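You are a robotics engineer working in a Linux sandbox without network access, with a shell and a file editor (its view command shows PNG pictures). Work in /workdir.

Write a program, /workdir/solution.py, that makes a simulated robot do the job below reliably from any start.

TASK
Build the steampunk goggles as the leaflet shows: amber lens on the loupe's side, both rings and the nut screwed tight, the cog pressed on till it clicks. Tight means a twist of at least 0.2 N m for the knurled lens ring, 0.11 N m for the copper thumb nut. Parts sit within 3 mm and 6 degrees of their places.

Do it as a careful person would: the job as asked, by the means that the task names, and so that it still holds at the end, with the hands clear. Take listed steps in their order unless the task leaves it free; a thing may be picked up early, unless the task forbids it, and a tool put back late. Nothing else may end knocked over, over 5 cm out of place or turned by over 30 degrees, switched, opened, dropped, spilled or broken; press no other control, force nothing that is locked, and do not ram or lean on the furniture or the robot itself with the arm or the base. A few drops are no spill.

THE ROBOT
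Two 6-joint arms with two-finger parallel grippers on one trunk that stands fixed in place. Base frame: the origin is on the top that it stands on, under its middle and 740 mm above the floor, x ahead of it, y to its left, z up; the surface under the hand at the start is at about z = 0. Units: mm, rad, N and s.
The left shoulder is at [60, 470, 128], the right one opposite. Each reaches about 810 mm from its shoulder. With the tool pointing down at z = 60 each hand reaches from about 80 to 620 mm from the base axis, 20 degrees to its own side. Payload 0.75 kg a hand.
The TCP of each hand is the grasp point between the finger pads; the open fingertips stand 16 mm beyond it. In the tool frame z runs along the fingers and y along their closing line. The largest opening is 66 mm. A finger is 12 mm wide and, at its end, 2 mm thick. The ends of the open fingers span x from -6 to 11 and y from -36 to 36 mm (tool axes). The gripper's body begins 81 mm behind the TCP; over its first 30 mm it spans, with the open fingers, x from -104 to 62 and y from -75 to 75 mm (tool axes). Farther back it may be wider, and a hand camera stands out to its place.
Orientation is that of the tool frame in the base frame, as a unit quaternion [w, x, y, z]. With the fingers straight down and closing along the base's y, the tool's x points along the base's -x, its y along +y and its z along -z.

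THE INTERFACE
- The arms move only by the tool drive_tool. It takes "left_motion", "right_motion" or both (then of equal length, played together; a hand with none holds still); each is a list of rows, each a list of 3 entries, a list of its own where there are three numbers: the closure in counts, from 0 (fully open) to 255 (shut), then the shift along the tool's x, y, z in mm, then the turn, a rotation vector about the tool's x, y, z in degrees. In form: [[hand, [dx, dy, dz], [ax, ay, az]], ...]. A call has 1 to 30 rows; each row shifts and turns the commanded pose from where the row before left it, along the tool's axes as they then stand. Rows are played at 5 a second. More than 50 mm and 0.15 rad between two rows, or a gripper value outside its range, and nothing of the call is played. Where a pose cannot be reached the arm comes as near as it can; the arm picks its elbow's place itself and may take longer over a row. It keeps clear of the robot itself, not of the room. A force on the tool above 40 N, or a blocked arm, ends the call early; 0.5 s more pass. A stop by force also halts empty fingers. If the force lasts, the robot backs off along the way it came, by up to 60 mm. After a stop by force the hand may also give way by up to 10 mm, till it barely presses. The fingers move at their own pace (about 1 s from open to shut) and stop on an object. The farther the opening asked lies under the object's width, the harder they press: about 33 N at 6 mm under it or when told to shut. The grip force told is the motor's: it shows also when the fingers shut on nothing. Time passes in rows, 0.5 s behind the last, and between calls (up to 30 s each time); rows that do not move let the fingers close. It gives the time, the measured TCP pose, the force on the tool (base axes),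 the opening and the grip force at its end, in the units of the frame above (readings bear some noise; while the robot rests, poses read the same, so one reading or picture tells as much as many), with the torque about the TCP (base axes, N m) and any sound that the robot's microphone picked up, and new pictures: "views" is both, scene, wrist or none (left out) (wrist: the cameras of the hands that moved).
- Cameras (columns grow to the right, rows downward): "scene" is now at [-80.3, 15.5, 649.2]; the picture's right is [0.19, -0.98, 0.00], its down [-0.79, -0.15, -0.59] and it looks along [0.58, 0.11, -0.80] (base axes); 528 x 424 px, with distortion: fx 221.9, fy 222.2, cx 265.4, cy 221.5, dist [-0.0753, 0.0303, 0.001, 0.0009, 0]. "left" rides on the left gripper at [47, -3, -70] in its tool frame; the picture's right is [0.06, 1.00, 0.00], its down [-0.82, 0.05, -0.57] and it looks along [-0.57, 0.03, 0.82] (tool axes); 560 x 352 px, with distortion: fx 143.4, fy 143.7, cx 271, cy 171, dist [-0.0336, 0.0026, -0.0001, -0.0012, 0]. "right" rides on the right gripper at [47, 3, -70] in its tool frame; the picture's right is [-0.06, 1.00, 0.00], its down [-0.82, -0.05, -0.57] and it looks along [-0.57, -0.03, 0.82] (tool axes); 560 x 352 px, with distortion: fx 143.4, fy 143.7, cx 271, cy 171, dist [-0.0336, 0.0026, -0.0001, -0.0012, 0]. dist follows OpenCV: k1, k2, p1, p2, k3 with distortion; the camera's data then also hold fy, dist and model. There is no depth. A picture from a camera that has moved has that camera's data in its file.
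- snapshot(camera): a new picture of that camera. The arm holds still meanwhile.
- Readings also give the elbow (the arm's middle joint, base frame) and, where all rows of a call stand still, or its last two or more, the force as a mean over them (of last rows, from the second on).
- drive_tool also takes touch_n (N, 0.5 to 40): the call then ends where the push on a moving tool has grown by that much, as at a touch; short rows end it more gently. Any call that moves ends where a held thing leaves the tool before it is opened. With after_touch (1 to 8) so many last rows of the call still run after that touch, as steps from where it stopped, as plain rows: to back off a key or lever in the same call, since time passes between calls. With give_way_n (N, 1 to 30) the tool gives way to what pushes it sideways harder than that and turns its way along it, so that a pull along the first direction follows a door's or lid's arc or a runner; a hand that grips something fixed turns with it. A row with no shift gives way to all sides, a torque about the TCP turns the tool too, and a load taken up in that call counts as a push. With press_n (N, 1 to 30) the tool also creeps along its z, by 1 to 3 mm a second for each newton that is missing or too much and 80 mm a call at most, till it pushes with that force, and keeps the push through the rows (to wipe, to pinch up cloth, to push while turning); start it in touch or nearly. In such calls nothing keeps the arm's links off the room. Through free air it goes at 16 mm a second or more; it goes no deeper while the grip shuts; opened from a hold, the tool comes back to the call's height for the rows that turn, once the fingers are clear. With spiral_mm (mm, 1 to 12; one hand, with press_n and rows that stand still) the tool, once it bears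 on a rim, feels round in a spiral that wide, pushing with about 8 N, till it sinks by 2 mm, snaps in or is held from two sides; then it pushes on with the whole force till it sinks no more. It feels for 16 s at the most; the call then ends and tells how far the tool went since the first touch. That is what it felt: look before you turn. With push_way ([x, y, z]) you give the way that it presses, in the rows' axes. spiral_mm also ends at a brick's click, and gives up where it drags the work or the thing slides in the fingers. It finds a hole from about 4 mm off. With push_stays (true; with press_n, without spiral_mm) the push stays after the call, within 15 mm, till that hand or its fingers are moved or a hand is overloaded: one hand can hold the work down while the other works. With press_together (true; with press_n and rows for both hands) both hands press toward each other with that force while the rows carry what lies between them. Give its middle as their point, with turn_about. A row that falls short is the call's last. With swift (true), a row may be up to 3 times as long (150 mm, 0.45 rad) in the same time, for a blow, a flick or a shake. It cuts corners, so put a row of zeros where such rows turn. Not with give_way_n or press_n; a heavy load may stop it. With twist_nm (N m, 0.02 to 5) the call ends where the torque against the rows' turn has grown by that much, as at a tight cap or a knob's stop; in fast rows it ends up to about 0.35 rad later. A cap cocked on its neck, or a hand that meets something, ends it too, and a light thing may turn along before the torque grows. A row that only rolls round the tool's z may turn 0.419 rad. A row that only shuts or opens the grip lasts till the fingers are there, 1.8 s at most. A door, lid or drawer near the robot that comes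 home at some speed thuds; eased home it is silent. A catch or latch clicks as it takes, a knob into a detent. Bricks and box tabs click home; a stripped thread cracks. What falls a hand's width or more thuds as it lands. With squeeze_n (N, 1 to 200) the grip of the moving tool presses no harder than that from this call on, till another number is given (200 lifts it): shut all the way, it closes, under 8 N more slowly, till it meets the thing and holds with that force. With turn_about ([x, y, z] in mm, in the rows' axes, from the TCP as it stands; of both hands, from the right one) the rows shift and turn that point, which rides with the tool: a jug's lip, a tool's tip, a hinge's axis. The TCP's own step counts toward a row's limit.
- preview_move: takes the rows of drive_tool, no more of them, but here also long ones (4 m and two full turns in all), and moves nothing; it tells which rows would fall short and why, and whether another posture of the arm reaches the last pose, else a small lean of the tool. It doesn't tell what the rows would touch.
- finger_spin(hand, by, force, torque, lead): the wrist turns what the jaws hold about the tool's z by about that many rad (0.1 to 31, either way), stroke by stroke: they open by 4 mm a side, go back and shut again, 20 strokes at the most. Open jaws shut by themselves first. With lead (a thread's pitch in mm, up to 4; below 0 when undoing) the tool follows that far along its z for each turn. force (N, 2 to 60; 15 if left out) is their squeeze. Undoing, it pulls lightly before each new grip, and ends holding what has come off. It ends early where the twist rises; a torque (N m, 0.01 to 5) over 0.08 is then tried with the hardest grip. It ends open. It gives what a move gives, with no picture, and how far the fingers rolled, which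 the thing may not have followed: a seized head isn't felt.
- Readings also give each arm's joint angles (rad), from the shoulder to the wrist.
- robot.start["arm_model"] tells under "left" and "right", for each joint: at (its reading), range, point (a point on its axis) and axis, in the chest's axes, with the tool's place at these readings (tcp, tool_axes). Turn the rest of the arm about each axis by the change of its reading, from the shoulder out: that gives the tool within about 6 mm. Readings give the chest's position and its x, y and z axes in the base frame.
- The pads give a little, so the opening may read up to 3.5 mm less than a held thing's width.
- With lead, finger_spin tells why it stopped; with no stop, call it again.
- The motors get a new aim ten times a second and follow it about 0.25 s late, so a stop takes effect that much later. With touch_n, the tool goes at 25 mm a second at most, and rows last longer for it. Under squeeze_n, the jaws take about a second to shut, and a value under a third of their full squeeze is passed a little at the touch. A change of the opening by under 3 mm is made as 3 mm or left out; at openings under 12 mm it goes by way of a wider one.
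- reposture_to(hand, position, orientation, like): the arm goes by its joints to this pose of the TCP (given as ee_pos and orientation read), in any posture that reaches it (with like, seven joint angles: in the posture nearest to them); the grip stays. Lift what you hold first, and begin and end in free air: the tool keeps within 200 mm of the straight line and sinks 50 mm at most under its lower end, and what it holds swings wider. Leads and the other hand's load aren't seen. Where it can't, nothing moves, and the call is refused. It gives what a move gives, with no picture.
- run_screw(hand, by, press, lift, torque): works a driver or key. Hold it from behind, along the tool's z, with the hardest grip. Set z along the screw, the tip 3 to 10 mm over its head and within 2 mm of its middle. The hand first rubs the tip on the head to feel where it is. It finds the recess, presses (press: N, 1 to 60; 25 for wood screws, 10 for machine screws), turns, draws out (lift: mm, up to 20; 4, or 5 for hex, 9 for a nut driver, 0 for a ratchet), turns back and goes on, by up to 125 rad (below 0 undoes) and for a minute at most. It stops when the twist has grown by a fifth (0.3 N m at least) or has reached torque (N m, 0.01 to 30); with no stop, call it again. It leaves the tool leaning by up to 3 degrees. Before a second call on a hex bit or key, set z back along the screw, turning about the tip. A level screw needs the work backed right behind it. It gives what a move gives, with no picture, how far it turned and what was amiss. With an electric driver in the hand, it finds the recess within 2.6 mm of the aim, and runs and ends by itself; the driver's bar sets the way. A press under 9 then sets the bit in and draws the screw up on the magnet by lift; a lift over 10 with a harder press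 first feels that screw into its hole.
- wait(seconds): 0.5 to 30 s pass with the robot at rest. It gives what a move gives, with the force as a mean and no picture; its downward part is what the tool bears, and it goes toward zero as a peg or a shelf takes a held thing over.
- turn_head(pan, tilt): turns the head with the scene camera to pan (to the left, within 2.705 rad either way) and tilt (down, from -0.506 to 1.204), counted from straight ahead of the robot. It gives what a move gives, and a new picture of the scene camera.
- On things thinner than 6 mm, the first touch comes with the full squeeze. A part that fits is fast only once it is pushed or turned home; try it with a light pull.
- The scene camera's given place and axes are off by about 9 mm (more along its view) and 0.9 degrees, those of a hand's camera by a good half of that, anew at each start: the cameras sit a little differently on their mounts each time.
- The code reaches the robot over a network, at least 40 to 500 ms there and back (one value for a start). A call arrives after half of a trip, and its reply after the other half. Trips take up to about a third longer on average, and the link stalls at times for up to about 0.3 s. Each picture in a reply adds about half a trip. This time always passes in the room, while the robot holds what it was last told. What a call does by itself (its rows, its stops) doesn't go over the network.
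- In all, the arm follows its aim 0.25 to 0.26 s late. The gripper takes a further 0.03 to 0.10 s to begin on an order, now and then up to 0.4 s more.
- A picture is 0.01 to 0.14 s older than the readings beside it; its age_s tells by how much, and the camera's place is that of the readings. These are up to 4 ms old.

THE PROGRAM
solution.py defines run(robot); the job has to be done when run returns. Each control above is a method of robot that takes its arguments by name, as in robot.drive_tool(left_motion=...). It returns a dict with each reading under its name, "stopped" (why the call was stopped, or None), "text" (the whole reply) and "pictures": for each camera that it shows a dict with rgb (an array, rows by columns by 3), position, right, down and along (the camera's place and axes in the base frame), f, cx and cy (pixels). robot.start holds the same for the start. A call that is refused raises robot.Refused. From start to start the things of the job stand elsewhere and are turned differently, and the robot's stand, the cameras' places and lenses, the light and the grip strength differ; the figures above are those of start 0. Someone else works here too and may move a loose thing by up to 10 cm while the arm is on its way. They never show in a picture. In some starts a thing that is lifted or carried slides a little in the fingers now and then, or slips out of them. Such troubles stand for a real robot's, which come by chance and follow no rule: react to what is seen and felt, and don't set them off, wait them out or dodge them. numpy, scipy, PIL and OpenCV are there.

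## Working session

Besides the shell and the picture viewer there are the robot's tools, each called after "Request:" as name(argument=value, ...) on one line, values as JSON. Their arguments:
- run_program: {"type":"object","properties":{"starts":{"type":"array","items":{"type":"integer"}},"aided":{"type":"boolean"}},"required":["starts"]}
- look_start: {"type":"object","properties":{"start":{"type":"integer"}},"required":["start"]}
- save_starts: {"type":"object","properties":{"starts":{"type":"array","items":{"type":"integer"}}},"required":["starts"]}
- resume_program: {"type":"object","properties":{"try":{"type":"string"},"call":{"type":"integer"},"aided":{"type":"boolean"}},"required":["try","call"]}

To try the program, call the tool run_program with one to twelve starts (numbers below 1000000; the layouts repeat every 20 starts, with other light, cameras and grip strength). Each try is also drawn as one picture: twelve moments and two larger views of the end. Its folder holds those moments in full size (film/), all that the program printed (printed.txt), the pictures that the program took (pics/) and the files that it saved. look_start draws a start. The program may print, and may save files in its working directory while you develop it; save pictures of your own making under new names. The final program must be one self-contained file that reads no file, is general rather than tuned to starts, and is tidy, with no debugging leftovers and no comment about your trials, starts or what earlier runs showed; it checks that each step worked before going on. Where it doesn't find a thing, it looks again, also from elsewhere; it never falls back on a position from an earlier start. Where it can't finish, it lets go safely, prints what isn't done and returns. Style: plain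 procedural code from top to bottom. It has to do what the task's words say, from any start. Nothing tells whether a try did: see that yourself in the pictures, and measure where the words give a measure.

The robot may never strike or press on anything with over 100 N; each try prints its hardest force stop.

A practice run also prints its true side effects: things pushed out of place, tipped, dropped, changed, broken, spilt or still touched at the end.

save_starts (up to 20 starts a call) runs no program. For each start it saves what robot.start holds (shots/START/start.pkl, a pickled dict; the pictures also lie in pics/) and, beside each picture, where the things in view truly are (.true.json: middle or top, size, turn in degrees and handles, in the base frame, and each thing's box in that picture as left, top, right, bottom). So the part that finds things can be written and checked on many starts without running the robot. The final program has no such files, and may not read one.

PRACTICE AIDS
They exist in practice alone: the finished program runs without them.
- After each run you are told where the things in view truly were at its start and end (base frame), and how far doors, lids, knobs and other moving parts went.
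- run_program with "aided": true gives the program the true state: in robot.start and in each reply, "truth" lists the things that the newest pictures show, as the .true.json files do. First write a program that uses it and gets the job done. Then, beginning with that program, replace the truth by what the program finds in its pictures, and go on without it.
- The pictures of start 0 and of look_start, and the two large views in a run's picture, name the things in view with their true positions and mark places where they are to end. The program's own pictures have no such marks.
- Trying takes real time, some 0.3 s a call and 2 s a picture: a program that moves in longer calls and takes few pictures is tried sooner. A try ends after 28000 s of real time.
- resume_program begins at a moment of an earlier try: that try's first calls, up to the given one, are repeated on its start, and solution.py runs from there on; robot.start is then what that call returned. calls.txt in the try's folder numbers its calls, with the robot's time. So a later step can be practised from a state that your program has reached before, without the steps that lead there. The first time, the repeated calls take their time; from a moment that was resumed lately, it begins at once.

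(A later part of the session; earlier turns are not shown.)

```bash
cd /workdir; ls; ls dev src; cat dev/build.sh; cat dev/x8.py; wc -l src/*
```

```text
__pycache__
cache
dev
pics
runs
shots
solution.py
src
src_024
src_026
src_028
start0
v
dev:
base0.py
build.sh
c1.py
c2.py
c3.py
c4.py
c5.py
c6.py
dbg.py
dig.sh
e1.py
e2.py
e3.py
e4.py
e5.py
e6.py
e7.py
e8.py
e9.py
ed.py
f1.py
k1.py
k2.py
k3.py
k4.py
k5.py
kin.py
lib3.py
load.py
map.py
mkstate.py
mont.py
p0.py
p1.py
p10.py
p11.py
p12.py
p13.py
p14.py
p15.py
p16.py
p2.py
p3.py
p4.py
p5.py
p6.py
p7.py
p8.py
p9.py
q1.py
q10.py
q11.py
q2.py
q3.py
q4.py
q5.py
q6.py
q7.py
q8.py
q9.py
r1.py
r2.py
r3.py
r3b.py
r4.py
r5.py
r6.py
s1.py
show.py
state.py
t1.py
t2.py
v1.py
v2.py
v3.py
vis0.py
x5.py
x6.py
x7.py
x8.py

src:
a_head.py
b_arm.py
c_edges.py
d_calib.py
e_shapes.py
f_room.py
g_find.py
h_handle.py
z_run.py
#!/bin/bash
# usage: build.sh dev | final | experiment.py
cd /workdir
if [ "$1" = final ]; then
  cat src/[a-z]_*.py | grep -v '# DEBUG$' | sed -e 's/left = \(lower(.*\)  # DEBUGVAR/\1/' -e 's/\(\w*\), out = \(.*\), \[\]  # DEBUGVAR/\1 = \2/' > solution.py
elif [ "$1" = dev ]; then (cat src/[a-z]_*.py; echo "experiment = run"; cat dev/dbg.py) > solution.py
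else (cat src/[a-z]_*.py; echo "job = run"; cat dev/dbg.py $1) > solution.py; fi
python3 -m py_compile solution.py
def drop(part, share, rng):
    for _ in range(4):
        way = next_way(part) if S.frame.pose is not None and part.pose is not None else None
        if way is None: return
        if way.part is part and way.seat is not None: break
        (drag if way.hold is None else carry)(way)
    else: return
    hand = way.hand
    if not approach(way): return
    take(way)
    clear = max(part.entry + 14, POST_TOP + 12 - way.seat[2, 3])
    end = shift(z=clear) @ holding_at(hand, S.frame.pose @ way.seat)
    back = unit((tool(hand) - end)[:3, 3] * [1, 1, 0])
    travel(hand, shift(*back * share + [*rng.normal(size=2) * min(share, 20) / 3, 0]) @ end)
    say('DROP', part.name, share, tool(hand)[:3, 3])
    S.arm[hand].holding = None
    grip(hand, min(66, opening(hand) + 12))
    call('wait', seconds=1)
    say(extra(S.reply))
def experiment(robot):
    rng = np.random.default_rng(int(abs(robot.start['left_ee_pos'][0] * 10 + robot.start['right_ee_pos'][1] * 1000) + robot.start['pictures']['scene']['rgb'].sum() % 1000))
    begin(robot); S.parts = new_parts(); S.frame, S.sure, S.begun, S.troubles = S.parts["frame"], False, False, 0
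    S.records = []
    clear_hands(); search()
    names = [n for n, _, _ in STEPS[1:]]
    k = int(rng.choice([0, 1, 2, 2, 3, 4, 4, 5, 5]))
    for _ in range(16):
        todo = [S.parts[n] for n in names[:k] if S.parts[n].fitted is None]
        if not todo: break
        def step():
            way = next_way(todo[0]); (drag if way.hold is None else carry)(way)
        if not attempt(step) or not S.sure: attempt(clear_hands); attempt(search)
    for n in names[k:k + 3 + (k >= 4)]:
        attempt(lambda: drop(S.parts[n], float(rng.choice([0, 12, 25, 40, 55])), rng))
        attempt(clear_hands)
        first = len(LOG)
        attempt(search)
        S.records.append(dict(name=n, first=first, last=len(LOG), fitted={m: p.fitted for m, p in S.parts.items()}, found={m: p.pose for m, p in S.parts.items()}, cal={h: S.arm[h].calibration.copy() for h in HANDS}))
        say('TRUTH', [(t['name'][-12:], t['centre'], t.get('tilt')) for t in LOG[first]['reply'].get('truth', []) if t['name'] in (TRUTH_NAME[n], 'goggle frame')])
   89 src/a_head.py
  232 src/b_arm.py
  205 src/c_edges.py
  159 src/d_calib.py
   97 src/e_shapes.py
  316 src/f_room.py
  207 src/g_find.py
  468 src/h_handle.py
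   83 src/z_run.py
 1856 total
```

```bash
cd /workdir; cat src/a_head.py src/b_arm.py
```

```text
"""Builds the steampunk goggles: lenses, rings, spacer, loupe, thumb nut and cog, in the leaflet's order.

Lengths are in mm, angles in rad. A pose is a 4 x 4 matrix in the base frame. Each arm is first calibrated against
the board with its own camera; parts are located by fitting their outlines to the edges in the pictures.
"""
from itertools import product
from types import SimpleNamespace

import cv2
import numpy as np
from scipy.ndimage import gaussian_filter1d

HANDS = ("left", "right")
SIDE = {"left": 1.0, "right": -1.0}
UP = np.array([0.0, 0.0, 1.0])
inv, norm = np.linalg.inv, np.linalg.norm

S = SimpleNamespace()  # what is known of the robot and the table; filled by run()


class Trouble(Exception):
    """A step did not work."""


# ---------------------------------------------------------------- poses

def pose(rotation=np.eye(3), position=(0, 0, 0)):
    T = np.eye(4)
    T[:3, :3], T[:3, 3] = rotation, position
    return T


def shift(x=0.0, y=0.0, z=0.0):
    return pose(position=(x, y, z))


def turn(x=0.0, y=0.0, z=0.0):
    return pose(cv2.Rodrigues(np.array([x, y, z], float))[0])


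def twist(v):
    """Pose of six numbers: a shift and a rotation vector."""
    return shift(*v[:3]) @ turn(*v[3:6])


def rotvec(T):
    R = T[:3, :3]
    axis = np.array([R[2, 1] - R[1, 2], R[0, 2] - R[2, 0], R[1, 0] - R[0, 1]]) / 2
    sine, cosine = norm(axis), (np.trace(R) - 1) / 2
    if sine < 1e-6:
        return axis if cosine > 0 else cv2.Rodrigues(R.copy())[0].ravel()
    return axis * np.arctan2(sine, cosine) / sine


def untwist(T):
    return np.r_[T[:3, 3], rotvec(T)]


def apply(T, points):
    return np.asarray(points, float) @ T[:3, :3].T + T[:3, 3]


def heading(T):
    return np.arctan2(T[1, 0], T[0, 0])


def wrap(angle):
    return (angle + np.pi) % (2 * np.pi) - np.pi


def unit(v):
    return np.asarray(v, float) / max(norm(v), 1e-9)


def lean(T):
    """Angle of a pose's z axis from the vertical, up or down."""
    return np.arccos(min(abs(T[2, 2]), 1.0))


def hand_down(position, yaw=0.0):
    """Tool pose with the fingers straight down; at yaw 0 they close along y and the camera looks ahead."""
    return shift(*position) @ turn(z=yaw) @ pose(np.diag([-1.0, 1.0, -1.0]))


def derivative(function, x, step=1e-5):
    here = function(x)
    return here, np.array([(function(x + d) - here) / step for d in np.eye(len(x)) * step]).T


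# ---------------------------------------------------------------- the arms

JOINT_LOW = np.array([-3.0, -1.7, 0.62, -3.0, 0.25, -2.95])
JOINT_HIGH = np.array([1.31, 1.2, 2.9, 3.0, 2.1, 2.95])
# Spread of what is calibrated: joint offsets, the camera's mount, the arm's foot on the table.
CALIBRATION_SPREAD = np.array([.02, .015, .015, .04, .04, .04, 5, 5, 12, .006, .006, .006, 12, 12, 4, .006, .006, .02])
FINGERTIP = 16.0  # beyond the TCP
OPEN = 66.0
WRIST = np.array([False, False, False, True, True, False])
STICKING = np.array([0.002, 0.0012, 0.003, 0, 0, 0.005])  # smaller steps than these are not asked of the joints
# How far the command first has to lie beyond each joint to move it down or up against its friction and load.
FRICTION = np.array([[-.006, -.031, -.017, 0, 0, -.005], [.005, -.006, -.003, 0, 0, .002]])
STIFFNESS = np.array([43.0, 265.0, 227.0, 10.0, 37.0, 10.0])  # N m / rad


def forward(hand, q):
    """Pose of the TCP as the motors read it."""
    s = -SIDE[hand]
    c, n = np.cos(q * [s, 1, 1, s, 1, s]), np.sin(q * [s, 1, 1, s, 1, s])
    about = [np.array([[c[j], 0, n[j]], [0, 1, 0], [-n[j], 0, c[j]]] if j in (1, 2, 4) else
                      [[c[j], -n[j], 0], [n[j], c[j], 0], [0, 0, 1]]) for j in range(6)]
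    upper = about[0] @ about[1]
    fore = upper @ about[2]
    end = fore @ about[3] @ about[4] @ about[5]
    return pose(end, np.array([60, 470 * SIDE[hand], 128]) + upper @ [59.55, 0, 300] + fore[:, 2] * 300
                + end[:, 2] * 199.75)


def backward(hand, T, roll=0.0):
    """Joint angles (elbow up, last joint nearest to roll) for a read pose; a pose too far gives a stretched arm."""
    s = -SIDE[hand]
    wrist = T[:3, 3] - 199.75 * T[:3, 2] - [60, 470 * SIDE[hand], 128]
    upper, bend = np.hypot(59.55, 300), np.arctan2(59.55, 300)
    elbow = np.arccos(np.clip((wrist @ wrist - upper ** 2 - 300 ** 2) / (600 * upper), -1, 1))
    raised = np.arctan2(np.hypot(*wrist[:2]), wrist[2]) - np.arctan2(300 * np.sin(elbow), upper + 300 * np.cos(elbow))
    q = np.array([s * np.arctan2(wrist[1], wrist[0]), raised - bend, elbow + bend, 0, 0, 0])
    R = forward(hand, q)[:3, :3].T @ T[:3, :3]
    q[3:] = s * np.arctan2(R[1, 2], R[0, 2]), np.arccos(np.clip(R[2, 2], -1, 1)), s * np.arctan2(R[2, 1], -R[2, 0])
    q[5] = roll + wrap(q[5] - roll)
    return q


def true_pose(hand, q, calibration=None):
    c = S.arm[hand].calibration if calibration is None else calibration
    return twist(c[12:]) @ forward(hand, q + c[:6])


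def mount(hand, calibration=None):
    """Pose of the hand's camera in the tool frame."""
    c = S.arm[hand].calibration if calibration is None else calibration
    return nominal_mount(hand) @ twist(c[6:12])


def nominal_mount(hand):
    return turn(z=-0.06 * SIDE[hand]) @ shift(47.2, 0, -70.05) @ turn(y=-0.6124) @ turn(z=np.pi / 2)


def joints_for(hand, T, roll=0.0):
    """The joint readings at which the tool truly is at T."""
    c = S.arm[hand].calibration
    return backward(hand, inv(twist(c[12:])) @ T, roll) - c[:6]


def allowed(q, slack=0.0):
    return bool(np.all(q > JOINT_LOW - slack) and np.all(q < JOINT_HIGH + slack))


def reachable(hand, T):
    return allowed(joints_for(hand, T))


def joints(hand):
    w, x, y, z = unit(S.reply[hand + "_orientation"])
    half = np.arctan2(norm([x, y, z]), w)
    T = twist(np.r_[S.reply[hand + "_ee_pos"], unit([x, y, z]) * 2 * half])
    return backward(hand, T, S.reply[hand + "_joint angles"][6])


def tool(hand):
    return true_pose(hand, joints(hand))


def opening(hand):
    return S.reply[hand + "_gripper_width"]


def roll_torque(hand):
    """Torque with which the hand turns clockwise about its own axis, the joint's friction included."""
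    return -np.dot(S.reply[hand + "_ft_torque"], forward(hand, joints(hand))[:3, 2])


def call(name, **arguments):
    S.reply = getattr(S.robot, name)(**arguments)
    S.heard += " ".join(line for line in S.reply["text"].splitlines() if line.startswith("heard"))
    return S.reply


def rows_through(hand, path):
    """drive_tool rows that lead the commanded pose through a path of joint angles."""
    arm, rows = S.arm[hand], []
    for start, end in zip([arm.aim] + path, path):
        span = end - start
        longest = 20 if arm.holding else 38, 0.3 if norm(span[:5]) < 1e-9 else 0.125
        count, excess = 1, max(abs(span).max() / 0.3, 1.0)
        while excess >= 1:
            count = int(np.ceil(count * excess))
            poses = [forward(hand, start + span * k / count) for k in range(count + 1)]
            steps = np.array([untwist(inv(a) @ b) for a, b in zip(poses, poses[1:])])
            excess = (norm(steps.reshape(-1, 2, 3), axis=2) / longest).max() - 1e-6
        rows += [[arm.closure, step[:3].tolist(), np.degrees(step[3:]).tolist()] for step in steps]
    return rows


def drive(hand, path):
    """Plays a path of joint angles. Returns why it ended early, or None."""
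    arm, rows = S.arm[hand], rows_through(hand, path)
    for first in range(0, len(rows), 30):
        reply = call("drive_tool", **{hand + "_motion": rows[first:first + 30]})
        if reply["stopped"]:
            for each in HANDS:
                S.arm[each].aim, S.arm[each].adrift = joints(each), True
            return reply["stopped"]
        if "out of reach" in reply["text"]:
            anchor(hand)
            return "out of reach"
    arm.aim = path[-1]
    return None


def line_to(hand, target):
    """Joint path along which the TCP goes straight from the commanded pose to the target's joint angles."""
    start = S.arm[hand].aim
    a, b = forward(hand, start)[:3, 3], forward(hand, target)[:3, 3]
    count = int(max(1, np.ceil(norm(b - a) / 34)))
    path = []
    for t in np.arange(1, count) / count:
        between = start + t * (target - start)
        path.append(backward(hand, pose(forward(hand, between)[:3, :3], a + t * (b - a)), between[5]))
    return path + [target]


def move(hand, T):
    """Goes straight to about T."""
    arm, before = S.arm[hand], joints(hand)
    target = joints_for(hand, T)
    early = drive(hand, line_to(hand, target + friction_lead(arm, np.sign(target - before))))
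    if early:
        raise Trouble(f"the {hand} hand was held up: {early}")


def anchor(hand):
    """Makes the commanded pose known exactly, by giving it once in absolute terms."""
    arm = S.arm[hand]
    q = joints(hand) + friction_lead(arm, np.zeros(6))
    T = forward(hand, q)
    half = rotvec(T) / 2
    call("reposture_to", hand=hand, position=T[:3, 3].tolist(), like=np.insert(q, 2, 0).tolist(),
         orientation=[float(np.cos(norm(half)))] + (unit(half) * np.sin(norm(half))).tolist())
    arm.aim, arm.adrift = q, False


def friction_lead(arm, way):
    """How far the command has to lie beyond each joint to move it in the given direction, or to let it rest."""
    return np.where(way > 0, arm.lead[1], np.where(way < 0, arm.lead[0], arm.lead.mean(axis=0)))


def miss(hand, T):
    """Shift and turn, in the base frame, from the fingertips to where they would be with the tool at T."""
    here = tool(hand)
    return apply(T, [0, 0, FINGERTIP]) - apply(here, [0, 0, FINGERTIP]), rotvec(T @ inv(here))


def steer(hand, T, push=0.0, free=True):
    """One servo step toward T, pushing down with some newtons.

    The stiff joints are led on by their friction, which is learnt in free air; the wrist makes up for what they
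    are too sticky to do. A small roll and back keeps the robot from passing over a tiny step.
    """
    arm, before = S.arm[hand], joints(hand)
    target = joints_for(hand, T, before[5])
    way = np.sign(target - before) * (abs(target - before) > STICKING)
    if push:
        way[1] = 1
    expected = np.where((way != 0) | WRIST, target, before)
    tip, J = derivative(lambda q: apply(true_pose(hand, q), [0, 0, FINGERTIP]), expected)
    expected[WRIST] += np.linalg.lstsq(J[:, WRIST], apply(T, [0, 0, FINGERTIP]) - tip, rcond=None)[0]
    load = np.array([0, push, max(push - 3, 0), push, push, 0]) * -J[2] / 1000
    command = expected + friction_lead(arm, way * ~WRIST) + load / STIFFNESS
    early = drive(hand, [command + [0, 0, 0, 0, 0, 0.03 * SIDE[hand]], command, command])
    if free and not early:
        short = 0.4 * np.clip(expected - joints(hand), -0.008, 0.008)
        arm.lead = FRICTION + np.clip(arm.lead - FRICTION + [(way < 0) | WRIST, (way > 0) | WRIST] * short, -0.016, 0.016)
        arm.lead[1] = np.maximum(arm.lead[1], arm.lead[0])
    return early


def settle(hand, T, across=1.0, up=1.5, tries=10):
    """Brings the tool to T in free air. Tells whether it got within the tolerances."""
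    if norm(miss(hand, T)[0]) > 12 or norm(miss(hand, T)[1]) > 0.1:
        move(hand, T)
    for _ in range(tries):
        gap, angle = miss(hand, T)
        if norm(gap[:2]) < across and abs(gap[2]) < up and norm(angle) < 0.025:
            return True
        early = steer(hand, T)
        if early:
            raise Trouble(f"the {hand} hand was held up: {early}")
    return False


def lower(hand, T, limit):
    """Goes straight down to T step by step, pushing with up to limit N where it is held up. Gives the height left."""
    push = 0.0
    left = depth = -miss(hand, T)[0][2]
    for _ in range(80):
        if left < 0.4 or push > limit:
            break
        step = np.clip(0.5 * min(depth - left - 2, left - 2), 1.5, 6) if push < 1.5 else 1.5
        if steer(hand, shift(z=max(left - step, 0)) @ T, push, free=False):
            break
        sunk = left + miss(hand, T)[0][2]
        left -= sunk
        push = push + 1 + 0.3 * push if sunk < 0.35 else max(push - 0.7 * sunk, 0)
    return left


def grip(hand, width):
    """Sets the opening while the arm stands still."""
    S.arm[hand].closure = int(np.clip(round(255 * (1 - width / OPEN)), 0, 255))
    drive(hand, [S.arm[hand].aim] * 2)
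```

```bash
cd /workdir; cat src/c_edges.py src/d_calib.py src/e_shapes.py
```

```text
# ---------------------------------------------------------------- pictures and edges
# An edge sample is a row of nine numbers: a point, its tangent (the inside lies to the left), and the weights of
# red, green and blue by which the outside is brighter (zeros: any step in colour counts).

def project(view, points):
    """Pixels of points given in the camera's frame."""
    depth = np.maximum(points[..., 2], 1e-3)
    x, y = points[..., 0] / depth, points[..., 1] / depth
    k1, k2, p1, p2, k3 = view.distortion
    r = np.minimum(x * x + y * y, 9.0)
    radial = 1 + r * (k1 + r * (k2 + r * k3))
    return np.stack([view.fx * (x * radial + 2 * p1 * x * y + p2 * (r + 2 * x * x)) + view.cx,
                     view.fy * (y * radial + p1 * (r + 2 * y * y) + 2 * p2 * x * y) + view.cy], axis=-1)


def sample(image, pixels, method=cv2.INTER_LINEAR):
    grid = np.clip(pixels, -50, 2000).astype(np.float32)
    found = cv2.remap(image, grid.reshape(len(grid), -1, 2), None, method)
    return found.reshape(pixels.shape[:-1] + image.shape[2:])


def slopes(rgb, blur):
    smooth = cv2.GaussianBlur(rgb, (0, 0), blur)
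    return cv2.Scharr(smooth, -1, 1, 0) / 32, cv2.Scharr(smooth, -1, 0, 1) / 32


def make_view(picture, hand=None):
    u, _, vt = np.linalg.svd(np.column_stack([picture["right"], picture["down"], picture["along"]]))
    rgb = picture["rgb"].astype(np.float32)
    view = SimpleNamespace(rgb=rgb, fine=slopes(rgb, 0.6), coarse=slopes(rgb, 2.5), hand=hand,
                           fx=picture["f"], fy=picture.get("fy", picture["f"]), cx=picture["cx"], cy=picture["cy"],
                           distortion=picture.get("dist", np.zeros(5)), pose=pose(u @ vt, picture["position"]),
                           clear=np.pad(np.ones(np.array(rgb.shape[:2]) - 6, np.uint8), 3))
    if hand:
        view.q = backward(hand, view.pose @ inv(nominal_mount(hand)))
        view.opening = opening(hand)
        update_view(view)
    return view


def update_view(view):
    """Gives a hand's picture its calibrated pose and masks the fingers."""
    view.tool = true_pose(view.hand, view.q)
    view.pose = view.tool @ mount(view.hand)
    view.open = np.pad(np.ones(np.array(view.rgb.shape[:2]) - 6, np.uint8), 3)
    view.clear = view.open.copy()
    for side in (1, -1):
        rim = (FINGER_RIM + [0, view.opening / 2, 0]) * [1, side, 1]
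        pixels = project(view, apply(inv(mount(view.hand)), rim))
        edge = view.cx + 400 * side
        cover(view, np.vstack([[[edge, pixels[0, 1] - 10]], pixels, [[pixels[-1, 0], 400], [edge, 400]]]))
    view.clear[325:] = 0


def cover(view, polygon, margin=2):
    corners = [np.round(polygon).astype(np.int32)]
    cv2.fillPoly(view.clear, corners, 0)
    cv2.polylines(view.clear, corners, True, 0, 2 * margin + 1)


def snapshot(hand):
    reply = S.robot.snapshot(camera=hand)
    return make_view(reply["pictures"][hand], hand)


def straight(a, b, spacing=2.0, brighter=(0, 0, 0)):
    a, b = np.array(a, float), np.array(b, float)
    count = max(2, int(norm(b - a) / spacing))
    points = a + ((np.arange(count) + 0.5) / count)[:, None] * (b - a)
    return np.column_stack([points, np.tile(np.r_[unit(b - a), brighter], (count, 1))])


def circle(radius, z, x=0.0, y=0.0, brighter=(0, 0, 0)):
    count = int(12 + 1.8 * radius)
    a = np.arange(count) * 2 * np.pi / count
    return np.column_stack([x + radius * np.cos(a), y + radius * np.sin(a), np.full(count, z),
                            -np.sin(a), np.cos(a), np.zeros(count), np.tile(brighter, (count, 1))])


def rectangle(half_x, half_y, z, spacing, brighter=(0, 0, 0)):
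    corners = [(half_x, half_y, z), (-half_x, half_y, z), (-half_x, -half_y, z), (half_x, -half_y, z)]
    return np.vstack([straight(corners[k], corners[(k + 1) % 4], spacing, brighter) for k in range(4)])


def outline(shape, eye):
    """The edge samples of a shape that an eye in its frame can see. A tube with a bore below zero ends in a dome."""
    edges = [shape.edges]
    for x, y, radius, inner, low, high in shape.tubes:
        toward = eye[:2] - [x, y]
        if inner < 0:
            ray = unit(eye - [x, y, high])
            level = unit(np.cross(UP, ray))
            axes, arc = np.array([level, np.cross(ray, level), ray]), circle(radius, 0)
            arc = np.column_stack([arc[:, :3] @ axes + [x, y, high], arc[:, 3:6] @ axes, arc[:, 6:]])
            edges.append(arc[arc[:, 2] > high - 1])
        if high - low > 4.5 and norm(toward) > radius:
            for side in (1, -1):
                a = np.arctan2(toward[1], toward[0]) + side * np.arccos(radius / norm(toward))
                foot = [x + radius * np.cos(a), y + radius * np.sin(a)]
                edges.append(straight(foot + [low], foot + [high], 1.5)[::side] * [1, 1, 1, side, side, side, 1, 1, 1])
    edges = np.vstack(edges)
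    return edges[~hidden(shape.tubes, edges[:, :3], eye)]


def hidden(tubes, points, eye):
    """Which points lie behind one of the upright tubes (x, y, outer radius, inner radius, low, high)."""
    behind = np.zeros(len(points), bool)
    ray = eye - points
    rise = np.where(abs(ray[:, 2]) < 1e-6, 1e-6, ray[:, 2])
    for x, y, outer, inner, low, high in tubes:
        ends = np.sort([(low + 0.2 - points[:, 2]) / rise, (high - 0.2 - points[:, 2]) / rise], axis=0).clip(0, 1)
        start = points[:, :2] - [x, y]
        closest = np.clip(-(start * ray[:, :2]).sum(1) / (ray[:, :2] ** 2).sum(1), ends[0], ends[1])
        near, first, last = (norm(start + t[:, None] * ray[:, :2], axis=1) for t in (closest, ends[0], ends[1]))
        behind |= (ends[1] > ends[0]) & (near < outer - 0.25) & (np.maximum(first, last) > inner + 0.25)
    return behind


def in_picture(view, T, edges):
    """Pixels, outward normals and visibility of edge samples under one or many poses in the camera's frame."""
    turned = np.swapaxes(T[..., :3, :3], -1, -2)
    points = edges[:, :3] @ turned + T[..., None, :3, 3]
    pixels = project(view, points)
    tangent = project(view, points + 0.05 * edges[:, 3:6] @ turned) - pixels
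    tangent /= norm(tangent, axis=-1, keepdims=True) + 1e-12
    seen = (sample(view.clear, pixels, cv2.INTER_NEAREST) > 0) & (norm(points[..., :2], axis=-1) < 2.8 * points[..., 2])
    return pixels, tangent[..., ::-1] * [-1, 1], seen


def contrast(gradient, pixels, normals, brighter):
    """Steepness of the step in colour across the edges."""
    step = sample(gradient[0], pixels) * normals[..., :1] + sample(gradient[1], pixels) * normals[..., 1:]
    return np.where(brighter.any(axis=-1), (step * brighter).sum(-1).clip(0), norm(step, axis=-1))


def evidence(view, poses, edges, coarse, strong):
    """How well the picture bears out the edges under each of many poses in the camera's frame."""
    pixels, normals, seen = in_picture(view, poses, edges)
    steep = contrast(view.coarse if coarse else view.fine, pixels, normals, edges[:, 6:])
    return (seen * steep / (steep + strong * (0.35 if coarse else 1))).sum(-1) / (seen.sum(-1) + 0.15 * len(edges))


def match(view, T, edges, reach, strong):
    """Looks for the picture's edge along each sample's normal. Gives samples, pixels found, normals, weights."""
    pixels, normals, seen = in_picture(view, T, edges)
    edges, pixels, normals = edges[seen], pixels[seen], normals[seen]
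    if not len(edges):
        return edges, pixels, normals, np.zeros(0)
    offsets = np.arange(-reach - 1, reach + 1.1, 0.5)
    track = pixels[:, None] + offsets[:, None] * normals[:, None]
    steep = contrast(view.fine, track, normals[:, None], edges[:, None, 6:])
    steep = gaussian_filter1d(steep, 2.5 if reach > 5 else 0.8, axis=1)
    peak = np.pad((steep[:, 1:-1] > steep[:, :-2]) & (steep[:, 1:-1] >= steep[:, 2:]), ((0, 0), (1, 1)))
    merit = peak * sample(view.clear, track, cv2.INTER_NEAREST) * steep * np.exp(-(offsets / reach) ** 2)
    best, rows = merit.argmax(axis=1).clip(1, len(offsets) - 2), np.arange(len(edges))
    a, b, c = steep[rows, best - 1], steep[rows, best], steep[rows, best + 1]
    offset = offsets[best] + 0.5 * np.clip(0.5 * (a - c) / np.minimum(a - 2 * b + c, -1e-6), -1, 1)
    return edges, pixels + offset[:, None] * normals, normals, (merit.max(axis=1) > 0) * b * b / (b * b + strong ** 2)


def fit(views, shape, relative, covariance, start, reaches):
    """Refines x so that the shape, at the poses relative(x) in the views' camera frames, lies on their edges."""
    x, prior = np.array(start, float), inv(covariance)
    for reach in reaches:
        matches = [match(view, T, outline(shape, inv(T)[:3, 3]), reach, shape.strong)
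                   for view, T in zip(views, relative(x))]
        weight = np.concatenate([m[3] for m in matches])

        def distances(v):
            return np.concatenate([((project(view, apply(T, m[0][:, :3])) - m[1]) * m[2]).sum(1)
                                   for view, T, m in zip(views, relative(v), matches)])
        scale = max(0.15 * reach, 0.4)
        off, J = derivative(distances, x)
        for _ in range(4):
            w = weight / (1 + (off / scale) ** 2) / (2 * scale) ** 2
            information = J.T @ (w[:, None] * J)
            step = -np.linalg.solve(information + prior, J.T @ (w * off) + prior @ x)
            x, off = x + step, off + J @ step
    support = (weight / (1 + (off / 0.7) ** 4)).sum()
    return SimpleNamespace(x=x, information=information, support=support, quality=support / max(len(weight), 20),
                           surprise=x @ prior @ x)


def locate(views, shape, relative, covariance, guesses=200, refined=3):
    """Like fit, but from the best of many guesses that are drawn with the covariance."""
    draws = S.random.multivariate_normal(np.zeros(len(covariance)), covariance, guesses)
    draws[0] = 0
    poses = np.array([relative(x) for x in draws])
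    score, scatter = 0, 0
    for k, view in enumerate(views):
        edges = outline(shape, inv(poses[0, k])[:3, 3])
        pixels, _, seen = in_picture(view, poses[:20, k], edges)
        scatter = max(scatter, np.median(norm(pixels[1:] - pixels[0], axis=-1)[:, seen[0]]) if seen[0].any() else 0)
        score = score + evidence(view, poses[:, k], edges, scatter > shape.blurred_from, shape.strong)
    reaches = [r for r in (16, 10, 6, 4) if r < min(scatter, shape.widest_reach)] + [3, 2, 1.5, 1.5]
    starts = draws[np.argsort(-score)[:refined]]
    return max((fit(views, shape, relative, covariance, x, reaches) for x in starts),
               key=lambda found: found.quality - 0.002 * found.surprise)


def make_shape(edges, tubes=(), strong=15.0, blurred_from=6.0, widest_reach=5.0):
    return SimpleNamespace(edges=np.vstack(edges), tubes=list(tubes), strong=strong, blurred_from=blurred_from,
                           widest_reach=widest_reach)


# ---------------------------------------------------------------- calibration against the board

BOARD_HALF, BOARD_TOP = np.array([100.0, 310.0]), 9.0
MAT_HALF, MAT_TOP = np.array([55.0, 130.0]), 10.0
BOARD = make_shape([rectangle(*BOARD_HALF, BOARD_TOP, 6, (-0.4, -1.6, -1.2)),
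                    rectangle(*MAT_HALF, MAT_TOP, 3, (0.5, 0.4, 0.1))], strong=8, blurred_from=3, widest_reach=20)
# A finger's outline as its camera sees it, with y from the finger's inner face: from the back, over the tip, inward.
FINGER_RIM = np.array([[22, 26, -45], [15.3, 12.8, -15], [9, 0.1, 15], [-2.3, 0.2, 13], [-22.8, 5.9, -42], [-40, 8, -70]])
# Where a hand looks from: ahead of the board's middle, outward, up; yaw toward the middle, pitch, roll outward (degrees).
STATIONS = np.array([(40, 110, 150, 0, 0, 0), (70, 130, 150, 0, 25, 0), (70, 300, 150, 25, 25, 0), (80, 390, 140, 0, 8, 0),
                     (0, 300, 150, 0, -10, 0), (20, 270, 150, 80, 0, -10), (30, 130, 140, 80, 10, 12),
                     (20, 60, 135, 0, -14, -10), (40, 70, 130, -60, 0, -12), (40, 20, 120, 20, 8, -8)])
SURVEY_SHIFTS = ((0, 0, 0), (-15, 35, 0), (10, -25, 15), (-30, 60, -5))


def finger_shape(width):
    edges = []
    for side in (1, -1):
        back, tip, pad, root = (FINGER_RIM[1:5] + [0, width / 2, 0]) * [1, side, 1]
        for a, b in ((back, tip), (pad, root)):
            edges.append(straight(*(a, b)[::side], 1.5, (0.4, 0.4, 0.2)))
    return make_shape(edges, strong=12, blurred_from=3, widest_reach=20)


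def find_board(view, known):
    """Pose of the board, if not yet known, from the scene camera, whose picture is given a pose that agrees with it."""
    guesses = np.array([shift(x, y) @ turn(z=yaw) for x in range(110, 400, 10) for y in range(-180, 181, 10)
                        for yaw in np.radians(np.arange(-16, 17, 4))])
    score = np.concatenate([evidence(view, inv(view.pose) @ batch, BOARD.edges[::3], True, BOARD.strong)
                            for batch in np.array_split(guesses, 10)])
    spread = np.diag(np.array([15, 15, 20, 0.03, 0.03, 0.05]) ** 2)
    best = None
    for guess in guesses[np.argsort(-score)[:4]]:
        found = fit([view], BOARD, lambda x: [inv(view.pose) @ guess @ twist(x)], spread, np.zeros(6), (8, 6, 4, 3, 2, 2))
        if best is None or found.quality > best[0]:
            best = found.quality, guess @ twist(found.x)
    if best[0] < 0.35:
        return None
    eye, seen = view.pose[:3, 3], best[1]
    board = shift(*(eye + (seen[:3, 3] - eye) * eye[2] / (eye[2] - seen[2, 3]))) @ turn(z=heading(seen))
    board = board if known is None else known
    view.pose = board @ inv(seen) @ view.pose
    return board


def predicted(hand, sighting, calibration):
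    """The camera's pose under a calibration: in the base frame for a sighting of the board, else in the tool's."""
    if sighting.q is None:
        return mount(hand, calibration)
    return true_pose(hand, sighting.q, calibration) @ mount(hand, calibration)


def recalibrate(hand):
    arm = S.arm[hand]

    def misfit(z):
        return np.concatenate([s.scale @ untwist(inv(s.pose) @ predicted(hand, s, z * CALIBRATION_SPREAD))
                               for s in arm.sightings])
    z = arm.calibration / CALIBRATION_SPREAD
    off, J = derivative(misfit, z, 1e-4)
    for tolerance in (30, 10, 3, 3):
        w = np.repeat(1 / (1 + (off.reshape(-1, 6) ** 2).mean(1) / tolerance ** 2), 6)
        information = J.T @ (w[:, None] * J) + np.eye(len(z))
        z = z - np.linalg.solve(information, J.T @ (w * off) + z)
        off = misfit(z)
    arm.calibration = z * CALIBRATION_SPREAD
    arm.doubt = inv(information) * np.outer(CALIBRATION_SPREAD, CALIBRATION_SPREAD)
    arm.agreeing = sum(s.q is not None and e < 2.5 for s, e in zip(arm.sightings, np.sqrt((off.reshape(-1, 6) ** 2).mean(1))))


def sight(view, fingers=False):
    """Measures where a hand's camera is, on the board or on the fingers, and improves the arm's calibration."""
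    hand, arm = view.hand, S.arm[view.hand]
    sighting = SimpleNamespace(q=None if fingers else view.q)
    expected = predicted(hand, sighting, arm.calibration)
    _, J = derivative(lambda c: untwist(inv(expected) @ predicted(hand, sighting, c)), arm.calibration)
    floor = np.diag(np.array([0.3, 0.3, 0.3, 0.0015, 0.0015, 0.0015]) ** 2)
    update_view(view)
    if fingers:
        view.clear = view.open
    shape, place = (finger_shape(view.opening), np.eye(4)) if fingers else (BOARD, S.board)
    found = locate([view], shape, lambda x: [inv(expected @ twist(x)) @ place], 2 * J @ arm.doubt @ J.T + 9 * floor)
    good = found.quality > 0.5 and found.support > 50
    if good:
        sighting.pose = expected @ twist(found.x)
        noise = inv(found.information + 1e-6 * np.eye(6)) + floor
        sighting.scale = np.linalg.cholesky(inv(noise)).T
        arm.sightings.append(sighting)
        recalibrate(hand)
    update_view(view)
    return good


def calibrate(hand, views):
    """Calibrates an arm afresh, taking the pictures of a survey in other orders till they agree."""
    arm, order = S.arm[hand], list(views)
    best = dict(vars(arm), agreeing=0)
    for _ in range(8):
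        arm.calibration, arm.doubt, arm.sightings, arm.agreeing = np.zeros(18), np.diag(CALIBRATION_SPREAD ** 2), [], 0
        for view in views[:4]:
            sight(view, fingers=True)
        for view in [view for view in order if not sight(view)]:
            sight(view)
        say(' calibration', hand, arm.agreeing, len(views), arm.calibration[12:15])  # DEBUG
        if arm.agreeing > max(best["agreeing"], len(views) / 2):
            best = dict(vars(arm))
        if arm.agreeing >= len(views) - 1:
            break
        S.random.shuffle(order)
    vars(arm).update(best)
    if not arm.agreeing:
        raise Trouble(f"the {hand} hand's camera does not make out the board")


def new_arm(hand):
    return SimpleNamespace(aim=joints(hand), closure=0, calibration=np.zeros(18), lead=FRICTION, holding=None,
                           gripped=None, held=None, pressing=False, adrift=True)


def park(hand):
    """Takes a hand up and to its own side, out of the way of the other and of the scene camera."""
    here = tool(hand)
    if here[2, 3] < 110:
        move(hand, shift(z=120 - here[2, 3]) @ here)
    move(hand, hand_down([270, 450 * SIDE[hand], 220]))
    anchor(hand)


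def scene_view():
    """A picture of the scene camera; the first one also finds the board, on which all else is measured."""
    for pan in (0.0, 0.2, -0.2):
        view = make_view(call("turn_head", pan=pan, tilt=1.1)["pictures"]["scene"])
        board = find_board(view, S.board)
        if board is not None:
            S.board = board
            return view
    raise Trouble("the board is not found")


def survey(hand, offset):
    """Pictures of the hand's half of the table from varied postures; they also calibrate the arm."""
    side, views = SIDE[hand], []
    for ahead, outward, height, yaw, pitch, roll in STATIONS + np.r_[offset, 0, 0, 0]:
        position = [max(S.board[0, 3], 190) + ahead, side * outward, height]
        leaning = turn(y=-np.radians(pitch)) @ turn(x=side * np.radians(roll))
        T = shift(*position) @ leaning @ hand_down([0, 0, 0], -side * np.radians(yaw))
        if reachable(hand, T):
            move(hand, T)
            views.append(snapshot(hand))
    calibrate(hand, views)
    for view in views:
        update_view(view)
    return views


def begin(robot):
    S.robot, S.reply, S.random = robot, robot.start, np.random.default_rng(0)
    S.board, S.wood, S.heard, S.surveys = None, {}, "", 0
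    S.arm = {hand: new_arm(hand) for hand in HANDS}
# ---------------------------------------------------------------- the kit
# A part's frame has its origin in the middle of its underside. The loupe's is at its eye, with x toward the glass.
# The goggle frame's y runs along the straps, and the post stands at +x, -y.

CUP_Y, POST, PEG = 40.0, np.array([22.0, -82.0]), np.array([15.0, 0.0])
LEDGE_TOP, NECK_TOP, BRACKET_TOP, POST_TOP, BOSS_TOP, PEG_TOP = 26.5, 31.3, 14.0, 55.0, 31.0, 38.5
LOUPE_LENGTH = norm(POST - [0, -CUP_Y])
LOUPE_YAW = np.arctan2(-CUP_Y - POST[1], -POST[0])
LOUPE_LEAD = 0.04  # tightening the nut drags the loupe clockwise, so it is set a little the other way


def turned_part(radius, low, high, bore=0.0, x=0.0):
    """Edges and tube of a cylinder, with or without a bore."""
    edges = [circle(radius, low, x), circle(radius, high, x)] + [circle(bore, z, x) for z in (low, high) if bore]
    return edges, [(x, 0, radius, bore, low, high)]


def joined(*pieces, strong=10.0):
    return make_shape(sum((edges for edges, _ in pieces), []), sum((tubes for _, tubes in pieces), []), strong)


def moved(shape, T):
    """Edges and tubes of a shape that stands upright at T."""
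    edges = np.column_stack([apply(T, shape.edges[:, :3]), shape.edges[:, 3:6] @ T[:3, :3].T, shape.edges[:, 6:]])
    return [edges], [(*apply(T, [x, y, 0])[:2], outer, inner, low + T[2, 3], high + T[2, 3])
                     for x, y, outer, inner, low, high in shape.tubes]


def bare_frame():
    edges, tubes = [circle(5.5, BOSS_TOP, *PEG), circle(2.5, POST_TOP, *POST)], []
    for side in (1, -1):
        edges += [circle(r, z, 0, side * CUP_Y) for r, z in ((22, NECK_TOP), (19, LEDGE_TOP), (27, 25))]
        edges += [rectangle(13.3, 9.3, 6, 2.0, (-0.7, -0.5, 0)) + np.r_[0, side * 111.8, np.zeros(7)]]
        edges += [straight((x, side * 68, 2.5), (x, side * 101, 2.5), 3) for x in (10, -10)]
        tubes += [(0, side * CUP_Y, 24.5, 22, LEDGE_TOP, NECK_TOP), (0, side * CUP_Y, 27, 19, 0, 25)]
    bracket = shift(*POST, BRACKET_TOP) @ turn(z=LOUPE_YAW)
    edges += [straight(*apply(bracket, [[-4, y, 0], [20, y, 0]])) for y in (7, -7)]
    return edges, tubes + [(*POST, 2.1, 0, BRACKET_TOP, 47), (*POST, 2.5, 0, 47, POST_TOP), (*PEG, 5.5, 0, 26.1, BOSS_TOP)]


def kind(shape, radius, height, hold, rest=0.0, entry=0.0, pitch=0.0, middle=0.0):
    """radius, hold: where the fingers take it; over its seat, it meets the frame at entry and is let go at rest."""
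    return SimpleNamespace(shape=shape, radius=radius, height=height, hold=hold, rest=rest, entry=entry, pitch=pitch,
                           middle=middle)


STEM = [straight((7, -2.2, 5.5), (32, -2.2, 5.5)), straight((32, 2.2, 5.5), (7, 2.2, 5.5))], []
COG = [circle(10.8, 2), circle(7, 3), circle(7, 9.5)], [(0, 0, 7, -1, 2.7, 7.7)]
KINDS = {
    "frame": kind(joined(bare_frame(), strong=15.0), 27, POST_TOP, 15.0),
    "lens": kind(joined(turned_part(21, 0, 8.5)), 21, 8.5, 6.5, 2.5, 5.0),
    "ring": kind(joined(turned_part(28.2, 0, 14.4), ([circle(18, 14.4)], [])), 29, 14, 8.0, 3.0, 8.0, 2.0),
    "spacer": kind(joined(turned_part(6.9, 0, 26.3, 3.2)), 7, 26, 19.0, 0.0, 41.0),
    "loupe": kind(joined(turned_part(6.5, 0, 8, 2.75), turned_part(15, 0, 8, 12.5, LOUPE_LENGTH), STEM), 6.5, 8, 5.5, 0.0, 15.0, middle=28.0),
    "nut": kind(joined(turned_part(10.5, 4.3, 14.3, 2.9), turned_part(6, 0, 4.3, 2.9)), 11, 14, 9.5, 4.0, 7.0, 0.8),
    "cog": kind(joined(COG), 7, 14, 8.5, 3.0, 7.5),
}
# In the leaflet's order: name, kind, and the part's place on the frame.
STEPS = (
    ("frame", "frame", np.eye(4)),
    ("amber lens", "lens", shift(0, -CUP_Y, LEDGE_TOP)),
    ("green lens", "lens", shift(0, CUP_Y, LEDGE_TOP)),
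    ("first ring", "ring", shift(0, -CUP_Y, 24)),
    ("second ring", "ring", shift(0, CUP_Y, 24)),
    ("spacer", "spacer", shift(*POST, BRACKET_TOP)),
    ("loupe", "loupe", shift(*POST, BRACKET_TOP + 26) @ turn(z=LOUPE_YAW + LOUPE_LEAD)),
    ("nut", "nut", shift(*POST, BRACKET_TOP + 34)),
    ("cog", "cog", shift(*PEG, BOSS_TOP)),
)


def new_parts():
    """pose: in the base frame while the part is loose; fitted: its pose on the frame once it is there."""
    return {name: SimpleNamespace(name=name, kind=key, seat=seat, pose=None, fitted=None, fast=False, turned=0.0,
                                  twists=[], slips=0, eased=0, **vars(KINDS[key])) for name, key, seat in STEPS}


def mark_fitted(part, where):
    """Notes that a part is on the frame, or no longer is, and redraws the frame's outline."""
    part.fitted = where
    if where is None:
        part.fast, part.turned, part.twists, part.slips = False, 0.0, [], 0
    S.frame.shape = joined(bare_frame(), *(moved(p.shape, p.fitted) for p in S.parts.values() if p.fitted is not None),
                           strong=15.0)


def spread(across, up, tilt, yaw):
    return np.diag(np.array([across, across, up, tilt, tilt, yaw]) ** 2)


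def refit(shape, T, views, covariance, guesses=150, refined=3):
    """Best pose of a shape near T, and how much of its outline the pictures bear out."""
    cameras = [inv(view.pose) @ T for view in views]
    found = locate(views, shape, lambda x: [camera @ twist(x) for camera in cameras], covariance, guesses, refined)
    return T @ twist(found.x), found.quality
```

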